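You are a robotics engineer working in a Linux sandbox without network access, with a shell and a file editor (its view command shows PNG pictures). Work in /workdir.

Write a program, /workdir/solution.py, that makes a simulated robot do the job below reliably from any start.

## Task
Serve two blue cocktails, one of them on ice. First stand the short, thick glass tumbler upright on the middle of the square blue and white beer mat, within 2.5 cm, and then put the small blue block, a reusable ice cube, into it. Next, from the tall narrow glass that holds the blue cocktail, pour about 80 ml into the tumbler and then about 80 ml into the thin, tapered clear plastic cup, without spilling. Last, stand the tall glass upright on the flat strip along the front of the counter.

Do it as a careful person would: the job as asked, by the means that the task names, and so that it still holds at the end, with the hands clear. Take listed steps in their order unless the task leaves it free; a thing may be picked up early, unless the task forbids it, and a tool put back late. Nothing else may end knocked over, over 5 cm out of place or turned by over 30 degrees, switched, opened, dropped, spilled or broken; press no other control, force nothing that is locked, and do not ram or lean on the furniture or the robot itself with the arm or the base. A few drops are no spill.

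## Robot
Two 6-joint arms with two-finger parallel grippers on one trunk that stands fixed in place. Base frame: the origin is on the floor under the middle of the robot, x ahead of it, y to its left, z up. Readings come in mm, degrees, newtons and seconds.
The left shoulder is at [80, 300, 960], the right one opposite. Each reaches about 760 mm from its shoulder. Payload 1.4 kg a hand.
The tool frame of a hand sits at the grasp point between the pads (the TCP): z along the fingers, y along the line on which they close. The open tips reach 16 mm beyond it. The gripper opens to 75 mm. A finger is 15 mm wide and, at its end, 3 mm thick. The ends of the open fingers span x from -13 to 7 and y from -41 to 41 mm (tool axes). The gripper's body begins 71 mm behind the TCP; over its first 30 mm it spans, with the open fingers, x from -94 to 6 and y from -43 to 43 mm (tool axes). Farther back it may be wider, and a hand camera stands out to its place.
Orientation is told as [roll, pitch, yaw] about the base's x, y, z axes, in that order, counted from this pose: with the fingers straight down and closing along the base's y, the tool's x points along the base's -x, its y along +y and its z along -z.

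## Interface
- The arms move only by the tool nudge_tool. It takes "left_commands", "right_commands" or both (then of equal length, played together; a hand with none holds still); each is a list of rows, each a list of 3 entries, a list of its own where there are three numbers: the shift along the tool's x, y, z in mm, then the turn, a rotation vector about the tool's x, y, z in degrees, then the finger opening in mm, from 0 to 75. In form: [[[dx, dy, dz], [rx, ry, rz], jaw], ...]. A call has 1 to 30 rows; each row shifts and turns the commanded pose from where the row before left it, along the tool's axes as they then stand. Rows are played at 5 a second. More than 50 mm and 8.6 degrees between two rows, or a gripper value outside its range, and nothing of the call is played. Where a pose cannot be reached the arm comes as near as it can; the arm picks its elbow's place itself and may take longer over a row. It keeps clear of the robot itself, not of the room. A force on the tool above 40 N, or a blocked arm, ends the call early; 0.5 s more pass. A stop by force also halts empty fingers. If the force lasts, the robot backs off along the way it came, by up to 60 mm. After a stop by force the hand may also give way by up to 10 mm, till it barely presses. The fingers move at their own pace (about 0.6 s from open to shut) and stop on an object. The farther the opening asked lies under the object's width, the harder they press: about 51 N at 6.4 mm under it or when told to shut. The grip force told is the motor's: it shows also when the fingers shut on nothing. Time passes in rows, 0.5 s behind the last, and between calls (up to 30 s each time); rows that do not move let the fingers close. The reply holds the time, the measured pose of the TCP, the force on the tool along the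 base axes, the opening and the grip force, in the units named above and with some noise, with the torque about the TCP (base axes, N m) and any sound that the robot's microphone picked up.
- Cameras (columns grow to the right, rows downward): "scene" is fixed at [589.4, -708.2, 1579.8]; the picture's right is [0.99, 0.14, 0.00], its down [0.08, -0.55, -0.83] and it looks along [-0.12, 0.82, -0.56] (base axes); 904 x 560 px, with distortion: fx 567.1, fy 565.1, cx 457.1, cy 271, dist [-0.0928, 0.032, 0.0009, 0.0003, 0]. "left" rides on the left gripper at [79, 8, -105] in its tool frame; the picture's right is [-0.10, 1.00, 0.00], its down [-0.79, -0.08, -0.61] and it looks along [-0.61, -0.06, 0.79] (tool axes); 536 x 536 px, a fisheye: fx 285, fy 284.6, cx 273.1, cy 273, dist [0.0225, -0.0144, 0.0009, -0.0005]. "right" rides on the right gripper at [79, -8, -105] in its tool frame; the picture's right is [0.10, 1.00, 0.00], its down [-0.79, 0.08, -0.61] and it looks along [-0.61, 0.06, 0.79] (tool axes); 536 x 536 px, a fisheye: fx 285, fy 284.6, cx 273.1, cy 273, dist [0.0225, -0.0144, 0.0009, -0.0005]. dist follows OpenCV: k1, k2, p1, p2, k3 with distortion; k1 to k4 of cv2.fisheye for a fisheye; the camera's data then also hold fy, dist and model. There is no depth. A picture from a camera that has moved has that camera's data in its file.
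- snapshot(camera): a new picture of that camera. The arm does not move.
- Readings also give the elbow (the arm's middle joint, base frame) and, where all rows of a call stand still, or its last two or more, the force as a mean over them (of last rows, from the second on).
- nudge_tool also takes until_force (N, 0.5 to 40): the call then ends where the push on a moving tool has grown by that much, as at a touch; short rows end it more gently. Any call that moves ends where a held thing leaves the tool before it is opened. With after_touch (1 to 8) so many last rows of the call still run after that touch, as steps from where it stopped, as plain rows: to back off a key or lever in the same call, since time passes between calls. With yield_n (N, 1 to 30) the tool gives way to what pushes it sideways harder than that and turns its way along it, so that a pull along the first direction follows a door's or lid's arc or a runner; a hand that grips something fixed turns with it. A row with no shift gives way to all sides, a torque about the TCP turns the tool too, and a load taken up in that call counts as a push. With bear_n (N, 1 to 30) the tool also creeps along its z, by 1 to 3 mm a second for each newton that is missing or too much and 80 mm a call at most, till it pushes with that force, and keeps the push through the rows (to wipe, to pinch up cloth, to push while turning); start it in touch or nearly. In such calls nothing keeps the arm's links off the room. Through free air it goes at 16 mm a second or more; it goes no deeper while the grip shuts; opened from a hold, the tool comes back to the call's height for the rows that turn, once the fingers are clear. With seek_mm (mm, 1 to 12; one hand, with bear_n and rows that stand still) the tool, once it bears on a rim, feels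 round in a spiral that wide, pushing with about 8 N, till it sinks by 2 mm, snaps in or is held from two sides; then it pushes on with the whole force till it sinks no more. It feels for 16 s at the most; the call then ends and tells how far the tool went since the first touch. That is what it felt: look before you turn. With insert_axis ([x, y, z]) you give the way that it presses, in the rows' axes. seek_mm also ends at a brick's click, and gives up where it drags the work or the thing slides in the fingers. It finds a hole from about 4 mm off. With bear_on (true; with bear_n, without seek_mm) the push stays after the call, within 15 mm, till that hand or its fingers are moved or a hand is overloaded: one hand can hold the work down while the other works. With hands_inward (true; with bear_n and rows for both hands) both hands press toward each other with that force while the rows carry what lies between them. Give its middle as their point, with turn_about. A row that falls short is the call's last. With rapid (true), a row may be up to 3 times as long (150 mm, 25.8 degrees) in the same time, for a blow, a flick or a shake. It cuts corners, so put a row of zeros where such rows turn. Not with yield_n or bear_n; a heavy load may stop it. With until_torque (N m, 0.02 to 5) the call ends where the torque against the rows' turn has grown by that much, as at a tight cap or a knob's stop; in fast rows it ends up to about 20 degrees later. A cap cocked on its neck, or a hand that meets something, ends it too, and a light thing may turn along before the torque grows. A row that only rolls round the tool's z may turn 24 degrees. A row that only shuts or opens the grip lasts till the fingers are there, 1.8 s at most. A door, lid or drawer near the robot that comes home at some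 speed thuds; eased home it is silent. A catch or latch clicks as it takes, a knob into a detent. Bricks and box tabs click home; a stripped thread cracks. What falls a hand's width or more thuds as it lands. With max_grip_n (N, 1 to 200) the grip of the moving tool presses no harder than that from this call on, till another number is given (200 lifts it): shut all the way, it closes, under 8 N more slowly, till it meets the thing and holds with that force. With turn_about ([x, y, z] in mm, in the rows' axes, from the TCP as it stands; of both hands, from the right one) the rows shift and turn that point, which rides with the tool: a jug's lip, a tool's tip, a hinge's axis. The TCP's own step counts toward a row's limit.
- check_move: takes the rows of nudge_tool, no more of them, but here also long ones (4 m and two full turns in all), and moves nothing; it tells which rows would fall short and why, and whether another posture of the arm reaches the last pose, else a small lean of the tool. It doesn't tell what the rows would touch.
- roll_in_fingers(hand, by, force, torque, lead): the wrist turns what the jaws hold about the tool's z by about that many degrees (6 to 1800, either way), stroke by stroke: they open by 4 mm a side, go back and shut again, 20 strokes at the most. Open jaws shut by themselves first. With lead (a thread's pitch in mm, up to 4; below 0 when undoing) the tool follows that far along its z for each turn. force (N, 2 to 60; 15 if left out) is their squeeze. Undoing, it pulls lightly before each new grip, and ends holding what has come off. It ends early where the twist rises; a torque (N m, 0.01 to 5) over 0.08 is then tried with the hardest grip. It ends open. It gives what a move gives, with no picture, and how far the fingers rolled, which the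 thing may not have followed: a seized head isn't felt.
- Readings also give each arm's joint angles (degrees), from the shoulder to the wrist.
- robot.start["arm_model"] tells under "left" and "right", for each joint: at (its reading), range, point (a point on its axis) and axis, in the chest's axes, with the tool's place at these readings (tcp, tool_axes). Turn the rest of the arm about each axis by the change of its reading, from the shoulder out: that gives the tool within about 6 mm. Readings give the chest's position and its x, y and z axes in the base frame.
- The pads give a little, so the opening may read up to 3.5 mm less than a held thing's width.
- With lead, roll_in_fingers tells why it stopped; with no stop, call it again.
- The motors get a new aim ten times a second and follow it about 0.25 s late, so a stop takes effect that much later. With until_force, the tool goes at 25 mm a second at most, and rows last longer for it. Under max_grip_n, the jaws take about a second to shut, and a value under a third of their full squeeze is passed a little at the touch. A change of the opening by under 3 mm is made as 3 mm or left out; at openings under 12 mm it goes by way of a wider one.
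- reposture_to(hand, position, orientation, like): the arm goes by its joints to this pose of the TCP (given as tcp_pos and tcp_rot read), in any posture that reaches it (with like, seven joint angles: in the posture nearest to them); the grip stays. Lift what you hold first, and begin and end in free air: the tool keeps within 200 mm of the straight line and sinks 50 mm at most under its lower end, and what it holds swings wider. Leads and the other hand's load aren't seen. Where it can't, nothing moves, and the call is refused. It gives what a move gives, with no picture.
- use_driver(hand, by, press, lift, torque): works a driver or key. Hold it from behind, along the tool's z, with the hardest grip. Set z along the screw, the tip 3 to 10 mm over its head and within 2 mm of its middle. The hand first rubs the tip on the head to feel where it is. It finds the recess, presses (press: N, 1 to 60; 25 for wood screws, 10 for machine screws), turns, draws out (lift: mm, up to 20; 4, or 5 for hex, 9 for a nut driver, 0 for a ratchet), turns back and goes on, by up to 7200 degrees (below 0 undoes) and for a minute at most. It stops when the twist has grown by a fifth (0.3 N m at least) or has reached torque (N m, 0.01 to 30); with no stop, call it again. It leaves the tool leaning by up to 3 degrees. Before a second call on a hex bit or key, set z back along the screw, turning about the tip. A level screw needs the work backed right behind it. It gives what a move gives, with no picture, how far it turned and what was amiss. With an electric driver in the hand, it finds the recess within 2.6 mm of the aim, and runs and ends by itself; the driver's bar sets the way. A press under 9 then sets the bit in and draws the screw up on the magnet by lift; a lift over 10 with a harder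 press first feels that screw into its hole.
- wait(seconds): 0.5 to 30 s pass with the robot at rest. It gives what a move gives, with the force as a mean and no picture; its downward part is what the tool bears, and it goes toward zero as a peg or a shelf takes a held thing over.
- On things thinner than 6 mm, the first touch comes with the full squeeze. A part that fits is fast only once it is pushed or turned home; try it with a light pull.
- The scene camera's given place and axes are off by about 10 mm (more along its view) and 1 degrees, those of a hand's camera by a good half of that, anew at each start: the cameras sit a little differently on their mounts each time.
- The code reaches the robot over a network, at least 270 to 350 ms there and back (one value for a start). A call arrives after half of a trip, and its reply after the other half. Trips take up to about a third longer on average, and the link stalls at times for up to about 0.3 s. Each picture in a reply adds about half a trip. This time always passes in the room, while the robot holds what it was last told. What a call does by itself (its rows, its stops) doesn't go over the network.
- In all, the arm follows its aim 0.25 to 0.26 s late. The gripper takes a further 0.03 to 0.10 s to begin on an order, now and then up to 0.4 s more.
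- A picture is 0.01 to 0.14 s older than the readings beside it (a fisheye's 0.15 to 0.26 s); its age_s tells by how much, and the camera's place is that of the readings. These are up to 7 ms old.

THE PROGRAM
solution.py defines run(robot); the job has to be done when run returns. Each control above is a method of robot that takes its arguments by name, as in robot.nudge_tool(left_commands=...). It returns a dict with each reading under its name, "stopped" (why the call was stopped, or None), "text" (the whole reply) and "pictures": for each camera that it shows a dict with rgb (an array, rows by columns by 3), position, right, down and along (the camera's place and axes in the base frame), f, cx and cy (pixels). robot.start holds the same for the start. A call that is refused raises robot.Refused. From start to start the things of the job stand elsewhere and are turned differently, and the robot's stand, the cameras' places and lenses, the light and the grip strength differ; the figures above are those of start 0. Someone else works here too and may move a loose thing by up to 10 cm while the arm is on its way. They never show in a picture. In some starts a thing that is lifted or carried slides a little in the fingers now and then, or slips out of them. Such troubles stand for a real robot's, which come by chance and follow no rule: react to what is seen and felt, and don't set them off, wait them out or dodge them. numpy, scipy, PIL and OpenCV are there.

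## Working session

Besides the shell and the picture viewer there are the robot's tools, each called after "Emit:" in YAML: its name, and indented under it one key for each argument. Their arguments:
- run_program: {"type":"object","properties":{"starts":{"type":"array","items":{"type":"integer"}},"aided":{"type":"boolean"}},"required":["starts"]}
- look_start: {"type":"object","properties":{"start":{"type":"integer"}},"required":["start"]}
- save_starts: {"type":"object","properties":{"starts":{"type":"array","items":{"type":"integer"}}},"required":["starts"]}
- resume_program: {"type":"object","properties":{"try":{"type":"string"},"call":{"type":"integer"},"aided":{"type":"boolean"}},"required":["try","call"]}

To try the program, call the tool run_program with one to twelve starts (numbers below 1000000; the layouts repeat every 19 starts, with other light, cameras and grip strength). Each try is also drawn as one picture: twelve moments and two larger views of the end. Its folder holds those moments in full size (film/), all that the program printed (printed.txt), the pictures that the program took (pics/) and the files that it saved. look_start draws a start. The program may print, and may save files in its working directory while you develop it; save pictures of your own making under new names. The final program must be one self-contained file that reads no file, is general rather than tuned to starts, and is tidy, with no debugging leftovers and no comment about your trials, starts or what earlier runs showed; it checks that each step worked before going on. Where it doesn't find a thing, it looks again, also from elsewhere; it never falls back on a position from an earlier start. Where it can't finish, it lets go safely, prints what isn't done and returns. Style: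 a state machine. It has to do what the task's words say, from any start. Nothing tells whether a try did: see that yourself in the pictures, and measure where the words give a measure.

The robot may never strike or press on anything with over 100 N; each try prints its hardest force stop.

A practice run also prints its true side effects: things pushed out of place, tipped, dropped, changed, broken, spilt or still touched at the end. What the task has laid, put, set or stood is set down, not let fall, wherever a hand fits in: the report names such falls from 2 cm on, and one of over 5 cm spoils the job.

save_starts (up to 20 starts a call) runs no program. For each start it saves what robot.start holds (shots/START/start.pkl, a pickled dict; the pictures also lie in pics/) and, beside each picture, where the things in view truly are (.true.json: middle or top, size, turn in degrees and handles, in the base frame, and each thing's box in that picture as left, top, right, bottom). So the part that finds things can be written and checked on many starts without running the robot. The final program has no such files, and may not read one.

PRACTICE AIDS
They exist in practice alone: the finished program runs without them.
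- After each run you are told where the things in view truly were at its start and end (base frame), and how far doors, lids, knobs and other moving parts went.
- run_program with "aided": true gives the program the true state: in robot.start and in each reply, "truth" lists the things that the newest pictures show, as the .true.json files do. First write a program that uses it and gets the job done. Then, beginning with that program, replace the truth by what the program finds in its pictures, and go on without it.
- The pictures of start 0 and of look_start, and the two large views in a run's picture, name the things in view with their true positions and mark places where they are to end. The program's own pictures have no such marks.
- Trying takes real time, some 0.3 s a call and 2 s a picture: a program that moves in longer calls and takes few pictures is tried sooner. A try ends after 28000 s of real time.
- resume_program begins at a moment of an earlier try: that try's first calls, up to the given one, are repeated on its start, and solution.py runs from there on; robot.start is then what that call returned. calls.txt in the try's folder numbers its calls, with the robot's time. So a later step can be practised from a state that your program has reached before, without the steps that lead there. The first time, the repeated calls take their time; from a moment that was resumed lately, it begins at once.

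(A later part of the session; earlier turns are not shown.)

Emit:
run_program:
  starts: [8000,8001,8003,8005,8006,8008,8009,8011,8013,8014,8016,8018]

```text
start 8000: the program ran to its end; ended at 343 s after 149 calls; force stops 0; side effects: none; picture: runs/024_start8000/film.png
truly, at the start (base frame, mm): tumbler middle [538.0, 125.0, 946.0], turned -54.0 degrees; beer mat middle [560.0, -88.0, 901.0], turned -93.0 degrees; small block middle [466.0, -113.0, 922.0], turned -47.0 degrees; tall glass middle [478.0, -308.0, 975.0], turned 36.0 degrees; plastic cup middle [700.0, -255.0, 933.0], turned -90.0 degrees; counter front strip top [510.0, 150.0, 900.0], turned -90.0 degrees; fifth lane key middle [403.0, -255.0, 775.0], slid to -0.0 (shut 0.0, open 5.0); third lane key middle [403.0, 236.0, 775.0], slid to -0.0 (shut 0.0, open 5.0); second lane key middle [403.0, 471.0, 775.0], slid to -0.0 (shut 0.0, open 5.0); fourth lane key middle [403.0, -7.0, 775.0], slid to -0.0 (shut 0.0, open 5.0); sixth lane key middle [403.0, -498.0, 775.0], slid to -0.0 (shut 0.0, open 5.0); fifth cup carrier middle [701.0, -255.0, 886.0], slid to 334.8 (shut 0.0, open 335.0); first lane key middle [403.0, 712.0, 775.0], slid to -0.0 (shut 0.0, open 5.0)
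truly, at the end (base frame, mm): tumbler middle [563.0, -87.0, 948.0], turned -102.0 degrees; beer mat middle [560.0, -88.0, 901.0], turned -93.0 degrees; small block middle [563.0, -87.0, 936.0], turned -66.0 degrees; tall glass middle [533.0, -326.0, 975.0], turned 4.0 degrees; plastic cup middle [700.0, -253.0, 933.0], turned -90.0 degrees; counter front strip top [510.0, 150.0, 900.0], turned -90.0 degrees; fifth lane key middle [403.0, -255.0, 775.0], slid to -0.0 (shut 0.0, open 5.0); sixth lane key middle [403.0, -498.0, 775.0], slid to -0.0 (shut 0.0, open 5.0); fifth cup carrier middle [701.0, -255.0, 886.0], slid to 334.8 (shut 0.0, open 335.0)
truly, parts that move: fifth lane key slides from 0 (shut) to 5 (open) mm: -0 at the start, -0 to -0 on the way, -0 at the end; third lane key slides from 0 (shut) to 5 (open) mm: -0 at the start, -0 to -0 on the way, -0 at the end; second lane key slides from 0 (shut) to 5 (open) mm: -0 at the start, -0 to -0 on the way, -0 at the end; fourth lane key slides from 0 (shut) to 5 (open) mm: -0 at the start, -0 to -0 on the way, -0 at the end; sixth lane key slides from 0 (shut) to 5 (open) mm: -0 at the start, -0 to -0 on the way, -0 at the end; fifth cup carrier slides from 0 (shut) to 335 (open) mm: 334.8 at the start, 334.8 to 334.8 on the way, 334.8 at the end; first lane key slides from 0 (shut) to 5 (open) mm: -0 at the start, -0 to -0 on the way, -0 at the end; sixth cup carrier slides from 0 (shut) to 377 (open) mm: 0 at the start, 0 to 0 on the way, 0 at the end
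Poured into the tumbler: 78 ml
Poured into the cup: 76 ml

start 8001: the program ran to its end; ended at 323 s after 143 calls; force stops 0; side effects: none; picture: runs/024_start8001/film.png
truly, at the start (base frame, mm): tumbler middle [594.0, -20.0, 946.0], turned 172.0 degrees; beer mat middle [561.0, -169.0, 901.0], turned -99.0 degrees; small block middle [414.0, 22.0, 922.0], turned 89.0 degrees; tall glass middle [466.0, -213.0, 975.0], turned 96.0 degrees; plastic cup middle [700.0, -305.0, 933.0], turned -90.0 degrees; counter front strip top [510.0, 100.0, 900.0], turned -90.0 degrees; fifth lane key middle [403.0, -305.0, 775.0], slid to -0.0 (shut 0.0, open 5.0); third lane key middle [403.0, 186.0, 775.0], slid to -0.0 (shut 0.0, open 5.0); second lane key middle [403.0, 421.0, 775.0], slid to -0.0 (shut 0.0, open 5.0); fourth lane key middle [403.0, -57.0, 775.0], slid to -0.0 (shut 0.0, open 5.0); sixth lane key middle [403.0, -548.0, 775.0], slid to -0.0 (shut 0.0, open 5.0); first lane key middle [403.0, 662.0, 775.0], slid to -0.0 (shut 0.0, open 5.0); fifth cup carrier middle [701.0, -305.0, 886.0], slid to 334.8 (shut 0.0, open 335.0)
truly, at the end (base frame, mm): tumbler middle [561.0, -166.0, 948.0], turned 113.0 degrees; beer mat middle [561.0, -169.0, 901.0], turned -99.0 degrees; small block middle [561.0, -165.0, 936.0], turned 49.0 degrees; tall glass middle [533.0, -376.0, 975.0], turned 105.0 degrees; plastic cup middle [701.0, -303.0, 933.0], turned -90.0 degrees; counter front strip top [510.0, 100.0, 900.0], turned -90.0 degrees; fifth lane key middle [403.0, -305.0, 775.0], slid to -0.0 (shut 0.0, open 5.0); second lane key middle [403.0, 421.0, 775.0], slid to -0.0 (shut 0.0, open 5.0); third lane key middle [403.0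, 186.0, 775.0], slid to -0.0 (shut 0.0, open 5.0); sixth lane key middle [403.0, -548.0, 775.0], slid to -0.0 (shut 0.0, open 5.0); first lane key middle [403.0, 662.0, 775.0], slid to -0.0 (shut 0.0, open 5.0); fourth lane key middle [403.0, -57.0, 775.0], slid to -0.0 (shut 0.0, open 5.0); fifth cup carrier middle [701.0, -305.0, 886.0], slid to 334.8 (shut 0.0, open 335.0)
truly, parts that move: fifth lane key slides from 0 (shut) to 5 (open) mm: -0 at the start, -0 to -0 on the way, -0 at the end; third lane key slides from 0 (shut) to 5 (open) mm: -0 at the start, -0 to -0 on the way, -0 at the end; second lane key slides from 0 (shut) to 5 (open) mm: -0 at the start, -0 to -0 on the way, -0 at the end; fourth lane key slides from 0 (shut) to 5 (open) mm: -0 at the start, -0 to -0 on the way, -0 at the end; sixth lane key slides from 0 (shut) to 5 (open) mm: -0 at the start, -0 to -0 on the way, -0 at the end; first lane key slides from 0 (shut) to 5 (open) mm: -0 at the start, -0 to -0 on the way, -0 at the end; fifth cup carrier slides from 0 (shut) to 335 (open) mm: 334.8 at the start, 334.8 to 334.8 on the way, 334.8 at the end; sixth cup carrier slides from 0 (shut) to 377 (open) mm: 0 at the start, 0 to 0 on the way, 0 at the end
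Poured into the tumbler: 85 ml
Poured into the cup: 74 ml

start 8003: the program ran to its end; ended at 338 s after 150 calls; force stops 0; side effects: none; picture: runs/024_start8003/film.png
truly, at the start (base frame, mm): tumbler middle [585.0, 71.0, 946.0], turned -19.0 degrees; beer mat middle [480.0, -211.0, 901.0], turned 4.0 degrees; small block middle [543.0, -113.0, 922.0], turned -67.0 degrees; tall glass middle [566.0, -443.0, 975.0], turned -123.0 degrees; plastic cup middle [700.0, -255.0, 933.0], turned -90.0 degrees; counter front strip top [510.0, 150.0, 900.0], turned -90.0 degrees; fifth lane key middle [403.0, -255.0, 775.0], slid to -0.0 (shut 0.0, open 5.0); third lane key middle [403.0, 236.0, 775.0], slid to -0.0 (shut 0.0, open 5.0); second lane key middle [403.0, 471.0, 775.0], slid to -0.0 (shut 0.0, open 5.0); sixth lane key middle [403.0, -498.0, 775.0], slid to -0.0 (shut 0.0, open 5.0); fourth lane key middle [403.0, -7.0, 775.0], slid to -0.0 (shut 0.0, open 5.0); fifth cup carrier middle [701.0, -255.0, 886.0], slid to 334.8 (shut 0.0, open 335.0); first lane key middle [403.0, 712.0, 775.0], slid to -0.0 (shut 0.0, open 5.0)
truly, at the end (base frame, mm): tumbler middle [482.0, -211.0, 948.0], turned -15.0 degrees; beer mat middle [480.0, -211.0, 901.0], turned 4.0 degrees; small block middle [482.0, -211.0, 936.0], turned -78.0 degrees; tall glass middle [548.0, -97.0, 975.0], turned -156.0 degrees; plastic cup middle [700.0, -258.0, 933.0], turned -94.0 degrees; counter front strip top [510.0, 150.0, 900.0], turned -90.0 degrees; fifth lane key middle [403.0, -255.0, 775.0], slid to -0.0 (shut 0.0, open 5.0); sixth lane key middle [403.0, -498.0, 775.0], slid to -0.0 (shut 0.0, open 5.0); fifth cup carrier middle [701.0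, -255.0, 886.0], slid to 334.8 (shut 0.0, open 335.0)
truly, parts that move: fifth lane key slides from 0 (shut) to 5 (open) mm: -0 at the start, -0 to -0 on the way, -0 at the end; third lane key slides from 0 (shut) to 5 (open) mm: -0 at the start, -0 to -0 on the way, -0 at the end; second lane key slides from 0 (shut) to 5 (open) mm: -0 at the start, -0 to -0 on the way, -0 at the end; sixth lane key slides from 0 (shut) to 5 (open) mm: -0 at the start, -0 to -0 on the way, -0 at the end; fourth lane key slides from 0 (shut) to 5 (open) mm: -0 at the start, -0 to -0 on the way, -0 at the end; fifth cup carrier slides from 0 (shut) to 335 (open) mm: 334.8 at the start, 334.8 to 334.8 on the way, 334.8 at the end; first lane key slides from 0 (shut) to 5 (open) mm: -0 at the start, -0 to -0 on the way, -0 at the end; fourth cup carrier slides from 0 (shut) to 319 (open) mm: 0 at the start, 0 to 0 on the way, 0 at the end
Poured into the tumbler: 82 ml
Poured into the cup: 75 ml

start 8005: the program ran to its end; ended at 397 s after 178 calls; force stops 0; side effects: none; picture: runs/024_start8005/film.png
truly, at the start (base frame, mm): tumbler middle [580.0, 238.0, 946.0], turned -51.0 degrees; beer mat middle [621.0, -45.0, 901.0], turned 125.0 degrees; small block middle [460.0, 74.0, 922.0], turned 81.0 degrees; tall glass middle [505.0, -168.0, 975.0], turned 85.0 degrees; plastic cup middle [700.0, -205.0, 933.0], turned -90.0 degrees; counter front strip top [510.0, 200.0, 900.0], turned -90.0 degrees; third lane key middle [403.0, 286.0, 775.0], slid to -0.0 (shut 0.0, open 5.0); fifth lane key middle [403.0, -205.0, 775.0], slid to -0.0 (shut 0.0, open 5.0); sixth lane key middle [403.0, -448.0, 775.0], slid to -0.0 (shut 0.0, open 5.0);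 second lane key middle [403.0, 521.0, 775.0], slid to -0.0 (shut 0.0, open 5.0); fourth lane key middle [403.0, 43.0, 775.0], slid to -0.0 (shut 0.0, open 5.0); fifth cup carrier middle [701.0, -205.0, 886.0], slid to 334.8 (shut 0.0, open 335.0)
truly, at the end (base frame, mm): tumbler middle [624.0, -46.0, 948.0], turned -105.0 degrees; beer mat middle [621.0, -45.0, 901.0], turned 125.0 degrees; tall glass middle [547.0, -293.0, 975.0], turned 50.0 degrees; plastic cup middle [700.0, -203.0, 933.0], turned -91.0 degrees; counter front strip top [510.0, 200.0, 900.0], turned -90.0 degrees; sixth lane key middle [403.0, -448.0, 775.0], slid to -0.0 (shut 0.0, open 5.0); fifth lane key middle [403.0, -205.0, 775.0], slid to -0.0 (shut 0.0, open 5.0); fifth cup carrier middle [701.0, -205.0, 886.0], slid to 334.8 (shut 0.0, open 335.0)
truly, parts that move: third lane key slides from 0 (shut) to 5 (open) mm: -0 at the start, -0 to -0 on the way, -0 at the end; fifth lane key slides from 0 (shut) to 5 (open) mm: -0 at the start, -0 to -0 on the way, -0 at the end; sixth lane key slides from 0 (shut) to 5 (open) mm: -0 at the start, -0 to -0 on the way, -0 at the end; second lane key slides from 0 (shut) to 5 (open) mm: -0 at the start, -0 to -0 on the way, -0 at the end; fourth lane key slides from 0 (shut) to 5 (open) mm: -0 at the start, -0 to -0 on the way, -0 at the end; fifth cup carrier slides from 0 (shut) to 335 (open) mm: 334.8 at the start, 334.8 to 334.8 on the way, 334.8 at the end; fourth cup carrier slides from 0 (shut) to 319 (open) mm: 0 at the start, 0 to 0 on the way, 0 at the end; sixth cup carrier slides from 0 (shut) to 377 (open) mm: 0 at the start, 0 to 0 on the way, 0 at the end
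Poured into the tumbler: 86 ml
Poured into the cup: 79 ml

start 8006: the program ran to its end; ended at 322 s after 145 calls; force stops 0; side effects: none; picture: runs/024_start8006/film.png
truly, at the start (base frame, mm): tumbler middle [541.0, 225.0, 946.0], turned 121.0 degrees; beer mat middle [491.0, -47.0, 901.0], turned -142.0 degrees; small block middle [433.0, 148.0, 922.0], turned 81.0 degrees; tall glass middle [508.0, -268.0, 975.0], turned -146.0 degrees; plastic cup middle [700.0, -205.0, 933.0], turned -90.0 degrees; counter front strip top [510.0, 200.0, 900.0], turned -90.0 degrees; third lane key middle [403.0, 286.0, 775.0], slid to -0.0 (shut 0.0, open 5.0); fifth lane key middle [403.0, -205.0, 775.0], slid to -0.0 (shut 0.0, open 5.0); sixth lane key middle [403.0, -448.0, 775.0], slid to -0.0 (shut 0.0, open 5.0); second lane key middle [403.0, 521.0, 775.0], slid to -0.0 (shut 0.0, open 5.0); fourth lane key middle [403.0, 43.0, 775.0], slid to -0.0 (shut 0.0, open 5.0); fifth cup carrier middle [701.0, -205.0, 886.0], slid to 334.8 (shut 0.0, open 335.0)
truly, at the end (base frame, mm): tumbler middle [488.0, -49.0, 948.0], turned 73.0 degrees; beer mat middle [491.0, -47.0, 901.0], turned -142.0 degrees; small block middle [488.0, -49.0, 936.0], turned 51.0 degrees; tall glass middle [514.0, -177.0, 975.0], turned -127.0 degrees; plastic cup middle [701.0, -207.0, 933.0], turned -90.0 degrees; counter front strip top [510.0, 200.0, 900.0], turned -90.0 degrees; sixth lane key middle [403.0, -448.0, 775.0], slid to -0.0 (shut 0.0, open 5.0); fifth lane key middle [403.0, -205.0, 775.0], slid to -0.0 (shut 0.0, open 5.0)
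truly, parts that move: third lane key slides from 0 (shut) to 5 (open) mm: -0 at the start, -0 to -0 on the way, -0 at the end; fifth lane key slides from 0 (shut) to 5 (open) mm: -0 at the start, -0 to -0 on the way, -0 at the end; sixth lane key slides from 0 (shut) to 5 (open) mm: -0 at the start, -0 to -0 on the way, -0 at the end; second lane key slides from 0 (shut) to 5 (open) mm: -0 at the start, -0 to -0 on the way, -0 at the end; fourth lane key slides from 0 (shut) to 5 (open) mm: -0 at the start, -0 to -0 on the way, -0 at the end; fifth cup carrier slides from 0 (shut) to 335 (open) mm: 334.8 at the start, 334.8 to 334.8 on the way, 334.8 at the end; fourth cup carrier slides from 0 (shut) to 319 (open) mm: 0 at the start, 0 to 0 on the way, 0 at the end
Poured into the tumbler: 84 ml
Poured into the cup: 78 ml

start 8008: the program ran to its end; ended at 308 s after 136 calls; force stops 0; side effects: none; picture: runs/024_start8008/film.png
truly, at the start (base frame, mm): tumbler middle [498.0, 126.0, 946.0], turned 1.0 degrees; beer mat middle [528.0, -72.0, 901.0], turned -103.0 degrees; small block middle [513.0, 22.0, 922.0], turned -4.0 degrees; tall glass middle [589.0, -229.0, 975.0], turned 127.0 degrees; plastic cup middle [700.0, -255.0, 933.0], turned -90.0 degrees; counter front strip top [510.0, 150.0, 900.0], turned -90.0 degrees; fifth lane key middle [403.0, -255.0, 775.0], slid to -0.0 (shut 0.0, open 5.0); third lane key middle [403.0, 236.0, 775.0], slid to -0.0 (shut 0.0, open 5.0); second lane key middle [403.0, 471.0, 775.0], slid to -0.0 (shut 0.0, open 5.0); sixth lane key middle [403.0, -498.0, 775.0], slid to -0.0 (shut 0.0, open 5.0); fourth lane key middle [403.0, -7.0, 775.0], slid to -0.0 (shut 0.0, open 5.0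); fifth cup carrier middle [701.0, -255.0, 886.0], slid to 334.8 (shut 0.0, open 335.0); first lane key middle [403.0, 712.0, 775.0], slid to -0.0 (shut 0.0, open 5.0)
truly, at the end (base frame, mm): tumbler middle [527.0, -76.0, 948.0], turned 4.0 degrees; beer mat middle [528.0, -72.0, 901.0], turned -103.0 degrees; small block middle [527.0, -76.0, 936.0], turned 27.0 degrees; tall glass middle [551.0, -330.0, 975.0], turned 108.0 degrees; plastic cup middle [700.0, -253.0, 933.0], turned -91.0 degrees; counter front strip top [510.0, 150.0, 900.0], turned -90.0 degrees; fifth lane key middle [403.0, -255.0, 775.0], slid to -0.0 (shut 0.0, open 5.0); second lane key middle [403.0, 471.0, 775.0], slid to -0.0 (shut 0.0, open 5.0); sixth lane key middle [403.0, -498.0, 775.0], slid to -0.0 (shut 0.0, open 5.0); third lane key middle [403.0, 236.0, 775.0], slid to -0.0 (shut 0.0, open 5.0); fifth cup carrier middle [701.0, -255.0, 886.0], slid to 334.8 (shut 0.0, open 335.0)
truly, parts that move: fifth lane key slides from 0 (shut) to 5 (open) mm: -0 at the start, -0 to -0 on the way, -0 at the end; third lane key slides from 0 (shut) to 5 (open) mm: -0 at the start, -0 to -0 on the way, -0 at the end; second lane key slides from 0 (shut) to 5 (open) mm: -0 at the start, -0 to -0 on the way, -0 at the end; sixth lane key slides from 0 (shut) to 5 (open) mm: -0 at the start, -0 to -0 on the way, -0 at the end; fourth lane key slides from 0 (shut) to 5 (open) mm: -0 at the start, -0 to -0 on the way, -0 at the end; fifth cup carrier slides from 0 (shut) to 335 (open) mm: 334.8 at the start, 334.8 to 334.8 on the way, 334.8 at the end; first lane key slides from 0 (shut) to 5 (open) mm: -0 at the start, -0 to -0 on the way, -0 at the end; sixth cup carrier slides from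 0 (shut) to 377 (open) mm: 0 at the start, 0 to 0 on the way, 0 at the end
Poured into the tumbler: 87 ml
Poured into the cup: 78 ml

start 8009: the program ran to its end; ended at 335 s after 144 calls; force stops 0; side effects: none; picture: runs/024_start8009/film.png
truly, at the start (base frame, mm): tumbler middle [600.0, 243.0, 946.0], turned -43.0 degrees; beer mat middle [543.0, 113.0, 901.0], turned 174.0 degrees; small block middle [436.0, 240.0, 922.0], turned -60.0 degrees; tall glass middle [420.0, -33.0, 975.0], turned 103.0 degrees; plastic cup middle [700.0, -305.0, 933.0], turned -90.0 degrees; counter front strip top [510.0, 100.0, 900.0], turned -90.0 degrees; fifth lane key middle [403.0, -305.0, 775.0], slid to -0.0 (shut 0.0, open 5.0); third lane key middle [403.0, 186.0, 775.0], slid to -0.0 (shut 0.0, open 5.0); second lane key middle [403.0, 421.0, 775.0], slid to -0.0 (shut 0.0, open 5.0); fourth lane key middle [403.0, -57.0, 775.0], slid to -0.0 (shut 0.0, open 5.0); sixth lane key middle [403.0, -548.0, 775.0], slid to -0.0 (shut 0.0, open 5.0); first lane key middle [403.0, 662.0, 775.0], slid to -0.0 (shut 0.0, open 5.0); fifth cup carrier middle [701.0, -305.0, 886.0], slid to 334.8 (shut 0.0, open 335.0)
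truly, at the end (base frame, mm): tumbler middle [540.0, 110.0, 948.0], turned -87.0 degrees; beer mat middle [543.0, 113.0, 901.0], turned 174.0 degrees; small block middle [541.0, 110.0, 936.0], turned -20.0 degrees; tall glass middle [520.0, -363.0, 975.0], turned 90.0 degrees; plastic cup middle [701.0, -303.0, 933.0], turned -91.0 degrees; counter front strip top [510.0, 100.0, 900.0], turned -90.0 degrees; fifth lane key middle [403.0, -305.0, 775.0], slid to -0.0 (shut 0.0, open 5.0); sixth lane key middle [403.0, -548.0, 775.0], slid to -0.0 (shut 0.0, open 5.0); fifth cup carrier middle [701.0, -305.0, 886.0], slid to 334.8 (shut 0.0, open 335.0); fourth lane key middle [403.0, -57.0, 775.0], slid to -0.0 (shut 0.0, open 5.0)
truly, parts that move: fifth lane key slides from 0 (shut) to 5 (open) mm: -0 at the start, -0 to -0 on the way, -0 at the end; third lane key slides from 0 (shut) to 5 (open) mm: -0 at the start, -0 to -0 on the way, -0 at the end; second lane key slides from 0 (shut) to 5 (open) mm: -0 at the start, -0 to -0 on the way, -0 at the end; fourth lane key slides from 0 (shut) to 5 (open) mm: -0 at the start, -0 to -0 on the way, -0 at the end; sixth lane key slides from 0 (shut) to 5 (open) mm: -0 at the start, -0 to -0 on the way, -0 at the end; first lane key slides from 0 (shut) to 5 (open) mm: -0 at the start, -0 to -0 on the way, -0 at the end; fifth cup carrier slides from 0 (shut) to 335 (open) mm: 334.8 at the start, 334.8 to 334.8 on the way, 334.8 at the end; sixth cup carrier slides from 0 (shut) to 377 (open) mm: 0 at the start, 0 to 0 on the way, 0 at the end
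Poured into the tumbler: 79 ml
Poured into the cup: 81 ml

start 8011: the program ran to its end; ended at 337 s after 146 calls; force stops 0; side effects: none; picture: runs/024_start8011/film.png
truly, at the start (base frame, mm): tumbler middle [458.0, 192.0, 946.0], turned -11.0 degrees; beer mat middle [497.0, -107.0, 901.0], turned -93.0 degrees; small block middle [454.0, 39.0, 922.0], turned 146.0 degrees; tall glass middle [491.0, -251.0, 975.0], turned 2.0 degrees; plastic cup middle [700.0, -255.0, 933.0], turned -90.0 degrees; counter front strip top [510.0, 150.0, 900.0], turned -90.0 degrees; fifth lane key middle [403.0, -255.0, 775.0], slid to -0.0 (shut 0.0, open 5.0); third lane key middle [403.0, 236.0, 775.0], slid to -0.0 (shut 0.0, open 5.0); second lane key middle [403.0, 471.0, 775.0], slid to -0.0 (shut 0.0, open 5.0); sixth lane key middle [403.0, -498.0, 775.0], slid to -0.0 (shut 0.0, open 5.0); fourth lane key middle [403.0, -7.0, 775.0], slid to -0.0 (shut 0.0, open 5.0); fifth cup carrier middle [701.0, -255.0, 886.0], slid to 334.8 (shut 0.0, open 335.0); first lane key middle [403.0, 712.0, 775.0], slid to -0.0 (shut 0.0, open 5.0)
truly, at the end (base frame, mm): tumbler middle [499.0, -110.0, 948.0], turned -82.0 degrees; beer mat middle [497.0, -107.0, 901.0], turned -93.0 degrees; tall glass middle [499.0, -325.0, 975.0], turned -24.0 degrees; plastic cup middle [701.0, -253.0, 933.0], turned -90.0 degrees; counter front strip top [510.0, 150.0, 900.0], turned -90.0 degrees; fifth lane key middle [403.0, -255.0, 775.0], slid to -0.0 (shut 0.0, open 5.0); sixth lane key middle [403.0, -498.0, 775.0], slid to -0.0 (shut 0.0, open 5.0); fifth cup carrier middle [701.0, -255.0, 886.0], slid to 334.8 (shut 0.0, open 335.0)
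truly, parts that move: fifth lane key slides from 0 (shut) to 5 (open) mm: -0 at the start, -0 to -0 on the way, -0 at the end; third lane key slides from 0 (shut) to 5 (open) mm: -0 at the start, -0 to -0 on the way, -0 at the end; second lane key slides from 0 (shut) to 5 (open) mm: -0 at the start, -0 to -0 on the way, -0 at the end; sixth lane key slides from 0 (shut) to 5 (open) mm: -0 at the start, -0 to -0 on the way, -0 at the end; fourth lane key slides from 0 (shut) to 5 (open) mm: -0 at the start, -0 to -0 on the way, -0 at the end; fifth cup carrier slides from 0 (shut) to 335 (open) mm: 334.8 at the start, 334.8 to 334.8 on the way, 334.8 at the end; first lane key slides from 0 (shut) to 5 (open) mm: -0 at the start, -0 to -0 on the way, -0 at the end; sixth cup carrier slides from 0 (shut) to 377 (open) mm: 0 at the start, 0 to 0 on the way, 0 at the end
Poured into the tumbler: 74 ml
Poured into the cup: 85 ml

start 8013: the program ran to its end; ended at 343 s after 149 calls; force stops 0; side effects: none; picture: runs/024_start8013/film.png
truly, at the start (base frame, mm): tumbler middle [604.0, 99.0, 946.0], turned 27.0 degrees; beer mat middle [509.0, -51.0, 901.0], turned 177.0 degrees; small block middle [421.0, 172.0, 922.0], turned 21.0 degrees; tall glass middle [422.0, -181.0, 975.0], turned 113.0 degrees; plastic cup middle [700.0, -205.0, 933.0], turned -90.0 degrees; counter front strip top [510.0, 200.0, 900.0], turned -90.0 degrees; third lane key middle [403.0, 286.0, 775.0], slid to -0.0 (shut 0.0, open 5.0); fifth lane key middle [403.0, -205.0, 775.0], slid to -0.0 (shut 0.0, open 5.0); sixth lane key middle [403.0, -448.0, 775.0], slid to -0.0 (shut 0.0, open 5.0); second lane key middle [403.0, 521.0, 775.0], slid to -0.0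 (shut 0.0, open 5.0); fourth lane key middle [403.0, 43.0, 775.0], slid to -0.0 (shut 0.0, open 5.0); fifth cup carrier middle [701.0, -205.0, 886.0], slid to 334.8 (shut 0.0, open 335.0)
truly, at the end (base frame, mm): tumbler middle [507.0, -53.0, 948.0], turned -17.0 degrees; beer mat middle [509.0, -51.0, 901.0], turned 177.0 degrees; small block middle [506.0, -53.0, 936.0], turned 52.0 degrees; tall glass middle [514.0, -297.0, 975.0], turned 125.0 degrees; plastic cup middle [700.0, -203.0, 933.0], turned -90.0 degrees; counter front strip top [510.0, 200.0, 900.0], turned -90.0 degrees; sixth lane key middle [403.0, -448.0, 775.0], slid to -0.0 (shut 0.0, open 5.0); fifth lane key middle [403.0, -205.0, 775.0], slid to -0.0 (shut 0.0, open 5.0); fifth cup carrier middle [701.0, -205.0, 886.0], slid to 334.8 (shut 0.0, open 335.0)
truly, parts that move: third lane key slides from 0 (shut) to 5 (open) mm: -0 at the start, -0 to -0 on the way, -0 at the end; fifth lane key slides from 0 (shut) to 5 (open) mm: -0 at the start, -0 to -0 on the way, -0 at the end; sixth lane key slides from 0 (shut) to 5 (open) mm: -0 at the start, -0 to -0 on the way, -0 at the end; second lane key slides from 0 (shut) to 5 (open) mm: -0 at the start, -0 to -0 on the way, -0 at the end; fourth lane key slides from 0 (shut) to 5 (open) mm: -0 at the start, -0 to -0 on the way, -0 at the end; fifth cup carrier slides from 0 (shut) to 335 (open) mm: 334.8 at the start, 334.8 to 334.8 on the way, 334.8 at the end; fourth cup carrier slides from 0 (shut) to 319 (open) mm: 0 at the start, 0 to 0 on the way, 0 at the end; sixth cup carrier slides from 0 (shut) to 377 (open) mm: 0 at the start, 0 to 0 on the way, 0 at the end
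Poured into the tumbler: 78 ml
Poured into the cup: 78 ml

start 8014: the program ran to its end; ended at 377 s after 163 calls; force stops 0; side effects: none; picture: runs/024_start8014/film.png
truly, at the start (base frame, mm): tumbler middle [602.0, 187.0, 946.0], turned 28.0 degrees; beer mat middle [597.0, 12.0, 901.0], turned -176.0 degrees; small block middle [476.0, 92.0, 922.0], turned -26.0 degrees; tall glass middle [459.0, -1.0, 975.0], turned 139.0 degrees; plastic cup middle [700.0, -305.0, 933.0], turned -90.0 degrees; counter front strip top [510.0, 100.0, 900.0], turned -90.0 degrees; fifth lane key middle [403.0, -305.0, 775.0], slid to -0.0 (shut 0.0, open 5.0); third lane key middle [403.0, 186.0, 775.0], slid to -0.0 (shut 0.0, open 5.0); second lane key middle [403.0, 421.0, 775.0], slid to -0.0 (shut 0.0, open 5.0); fourth lane key middle [403.0, -57.0, 775.0], slid to -0.0 (shut 0.0, open 5.0); sixth lane key middle [403.0, -548.0, 775.0], slid to -0.0 (shut 0.0, open 5.0); first lane key middle [403.0, 662.0, 775.0], slid to -0.0 (shut 0.0, open 5.0); fifth cup carrier middle [701.0, -305.0, 886.0], slid to 334.8 (shut 0.0, open 335.0)
truly, at the end (base frame, mm): tumbler middle [596.0, 9.0, 948.0], turned 1.0 degrees; beer mat middle [597.0, 12.0, 901.0], turned -176.0 degrees; tall glass middle [532.0, -246.0, 975.0], turned 158.0 degrees; plastic cup middle [701.0, -307.0, 933.0], turned -91.0 degrees; counter front strip top [510.0, 100.0, 900.0], turned -90.0 degrees; fifth lane key middle [403.0, -305.0, 775.0], slid to -0.0 (shut 0.0, open 5.0); sixth lane key middle [403.0, -548.0, 775.0], slid to -0.0 (shut 0.0, open 5.0); fifth cup carrier middle [701.0, -305.0, 886.0], slid to 334.8 (shut 0.0, open 335.0); fourth lane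 key middle [403.0, -57.0, 775.0], slid to -0.0 (shut 0.0, open 5.0)
truly, parts that move: fifth lane key slides from 0 (shut) to 5 (open) mm: -0 at the start, -0 to -0 on the way, -0 at the end; third lane key slides from 0 (shut) to 5 (open) mm: -0 at the start, -0 to -0 on the way, -0 at the end; second lane key slides from 0 (shut) to 5 (open) mm: -0 at the start, -0 to -0 on the way, -0 at the end; fourth lane key slides from 0 (shut) to 5 (open) mm: -0 at the start, -0 to -0 on the way, -0 at the end; sixth lane key slides from 0 (shut) to 5 (open) mm: -0 at the start, -0 to -0 on the way, -0 at the end; first lane key slides from 0 (shut) to 5 (open) mm: -0 at the start, -0 to -0 on the way, -0 at the end; fifth cup carrier slides from 0 (shut) to 335 (open) mm: 334.8 at the start, 334.8 to 334.8 on the way, 334.8 at the end; third cup carrier slides from 0 (shut) to 318 (open) mm: 0 at the start, 0 to 0 on the way, 0 at the end
Poured into the tumbler: 81 ml
Poured into the cup: 85 ml

start 8016: the program ran to its end; ended at 881 s after 433 calls; force stops 0; side effects: glass tipped; glass on the floor; glass was dropped, not set down; picture: runs/024_start8016/film.png
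truly, at the start (base frame, mm): tumbler middle [484.0, 73.0, 946.0], turned -66.0 degrees; beer mat middle [435.0, -233.0, 901.0], turned -106.0 degrees; small block middle [461.0, -112.0, 922.0], turned -123.0 degrees; tall glass middle [522.0, -380.0, 975.0], turned 81.0 degrees; plastic cup middle [700.0, -355.0, 933.0], turned -90.0 degrees; counter front strip top [510.0, 50.0, 900.0], turned -90.0 degrees; fifth lane key middle [403.0, -355.0, 775.0], slid to -0.0 (shut 0.0, open 5.0); second lane key middle [403.0, 371.0, 775.0], slid to -0.0 (shut 0.0, open 5.0); third lane key middle [403.0, 136.0, 775.0], slid to -0.0 (shut 0.0, open 5.0); fourth lane key middle [403.0, -107.0, 775.0], slid to -0.0 (shut 0.0, open 5.0); sixth lane key middle [403.0, -598.0, 775.0], slid to -0.0 (shut 0.0, open 5.0); first lane key middle [403.0, 612.0, 775.0], slid to -0.0 (shut 0.0, open 5.0); fifth cup carrier middle [701.0, -355.0, 886.0], slid to 334.8 (shut 0.0, open 335.0)
truly, at the end (base frame, mm): tumbler middle [284.0, -38.0, 58.0], turned -128.0 degrees; beer mat middle [435.0, -233.0, 901.0], turned -106.0 degrees; small block middle [474.0, -26.0, 922.0], turned -56.0 degrees; tall glass middle [478.0, -450.0, 975.0], turned 69.0 degrees; plastic cup middle [700.0, -355.0, 933.0], turned -90.0 degrees; counter front strip top [510.0, 50.0, 900.0], turned -90.0 degrees; fifth lane key middle [403.0, -355.0, 775.0], slid to -0.0 (shut 0.0, open 5.0); sixth lane key middle [403.0, -598.0, 775.0], slid to -0.0 (shut 0.0, open 5.0); third lane key middle [403.0, 136.0, 775.0], slid to -0.0 (shut 0.0, open 5.0); fourth lane key middle [403.0, -107.0, 775.0], slid to -0.0 (shut 0.0, open 5.0); fifth cup carrier middle [701.0, -355.0, 886.0], slid to 334.8 (shut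 0.0, open 335.0)
truly, parts that move: fifth lane key slides from 0 (shut) to 5 (open) mm: -0 at the start, -0 to -0 on the way, -0 at the end; second lane key slides from 0 (shut) to 5 (open) mm: -0 at the start, -0 to -0 on the way, -0 at the end; third lane key slides from 0 (shut) to 5 (open) mm: -0 at the start, -0 to -0 on the way, -0 at the end; fourth lane key slides from 0 (shut) to 5 (open) mm: -0 at the start, -0 to -0 on the way, -0 at the end; sixth lane key slides from 0 (shut) to 5 (open) mm: -0 at the start, -0 to -0 on the way, -0 at the end; first lane key slides from 0 (shut) to 5 (open) mm: -0 at the start, -0 to -0 on the way, -0 at the end; fifth cup carrier slides from 0 (shut) to 335 (open) mm: 334.8 at the start, 334.8 to 334.8 on the way, 334.8 at the end; third cup carrier slides from 0 (shut) to 318 (open) mm: 0 at the start, 0 to 0 on the way, 0 at the end
Setback: the right hand was stopped: stopped in row 9 (right hand): the held thing left the tool; the commanded pose is now the measured one
Setback: the tumbler can't be found
Setback: the tumbler can't be found
Setback: the tumbler can't be found
Setback: the tumbler can't be found
Setback: the tumbler can't be found
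Setback: the tumbler can't be found
Setback: the tumbler can't be taken
Setback: the tumbler can't be taken
Setback: the tumbler can't be taken
Poured into the tumbler: 0 ml
Poured into the cup: 0 ml
Not done: standing the tumbler on the mat
Not done: putting the ice cube into the tumbler
Not done: pouring into the tumbler
Not done: pouring into the cup
Not done: standing the tall glass on the strip

start 8018: the program ran to its end; ended at 398 s after 176 calls; force stops 0; side effects: none; picture: runs/024_start8018/film.png
truly, at the start (base frame, mm): tumbler middle [488.0, 273.0, 946.0], turned -110.0 degrees; beer mat middle [515.0, -81.0, 901.0], turned 162.0 degrees; small block middle [526.0, 64.0, 922.0], turned 73.0 degrees; tall glass middle [598.0, -195.0, 975.0], turned -97.0 degrees; plastic cup middle [700.0, -205.0, 933.0], turned -90.0 degrees; counter front strip top [510.0, 200.0, 900.0], turned -90.0 degrees; third lane key middle [403.0, 286.0, 775.0], slid to -0.0 (shut 0.0, open 5.0); fifth lane key middle [403.0, -205.0, 775.0], slid to -0.0 (shut 0.0, open 5.0); sixth lane key middle [403.0, -448.0, 775.0], slid to -0.0 (shut 0.0, open 5.0); second lane key middle [403.0, 521.0, 775.0], slid to -0.0 (shut 0.0, open 5.0); fourth lane key middle [403.0, 43.0, 775.0], slid to -0.0 (shut 0.0, open 5.0); fifth cup carrier middle [701.0, -205.0, 886.0], slid to 334.8 (shut 0.0, open 335.0)
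truly, at the end (base frame, mm): tumbler middle [514.0, -82.0, 948.0], turned -174.0 degrees; beer mat middle [515.0, -81.0, 901.0], turned 161.0 degrees; small block middle [514.0, -82.0, 936.0], turned 49.0 degrees; tall glass middle [550.0, -296.0, 975.0], turned -125.0 degrees; plastic cup middle [700.0, -203.0, 933.0], turned -90.0 degrees; counter front strip top [510.0, 200.0, 900.0], turned -90.0 degrees; sixth lane key middle [403.0, -448.0, 775.0], slid to -0.0 (shut 0.0, open 5.0); third lane key middle [403.0, 286.0, 775.0], slid to -0.0 (shut 0.0, open 5.0); second lane key middle [403.0, 521.0, 775.0], slid to -0.0 (shut 0.0, open 5.0); fifth lane key middle [403.0, -205.0, 775.0], slid to -0.0 (shut 0.0, open 5.0)
truly, parts that move: third lane key slides from 0 (shut) to 5 (open) mm: -0 at the start, -0 to -0 on the way, -0 at the end; fifth lane key slides from 0 (shut) to 5 (open) mm: -0 at the start, -0 to -0 on the way, -0 at the end; sixth lane key slides from 0 (shut) to 5 (open) mm: -0 at the start, -0 to -0 on the way, -0 at the end; second lane key slides from 0 (shut) to 5 (open) mm: -0 at the start, -0 to -0 on the way, -0 at the end; fourth lane key slides from 0 (shut) to 5 (open) mm: -0 at the start, -0 to -0 on the way, -0 at the end; fifth cup carrier slides from 0 (shut) to 335 (open) mm: 334.8 at the start, 334.8 to 334.8 on the way, 334.8 at the end; first lane key slides from 0 (shut) to 5 (open) mm: -0 at the start, -0 to -0 on the way, -0 at the end; sixth cup carrier slides from 0 (shut) to 377 (open) mm: 0 at the start, 0 to 0 on the way, 0 at the end
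Setback: the right hand was stopped: stopped in row 14 (right hand): the held thing left the tool; the commanded pose is now the measured one
Poured into the tumbler: 80 ml
Poured into the cup: 73 ml
```

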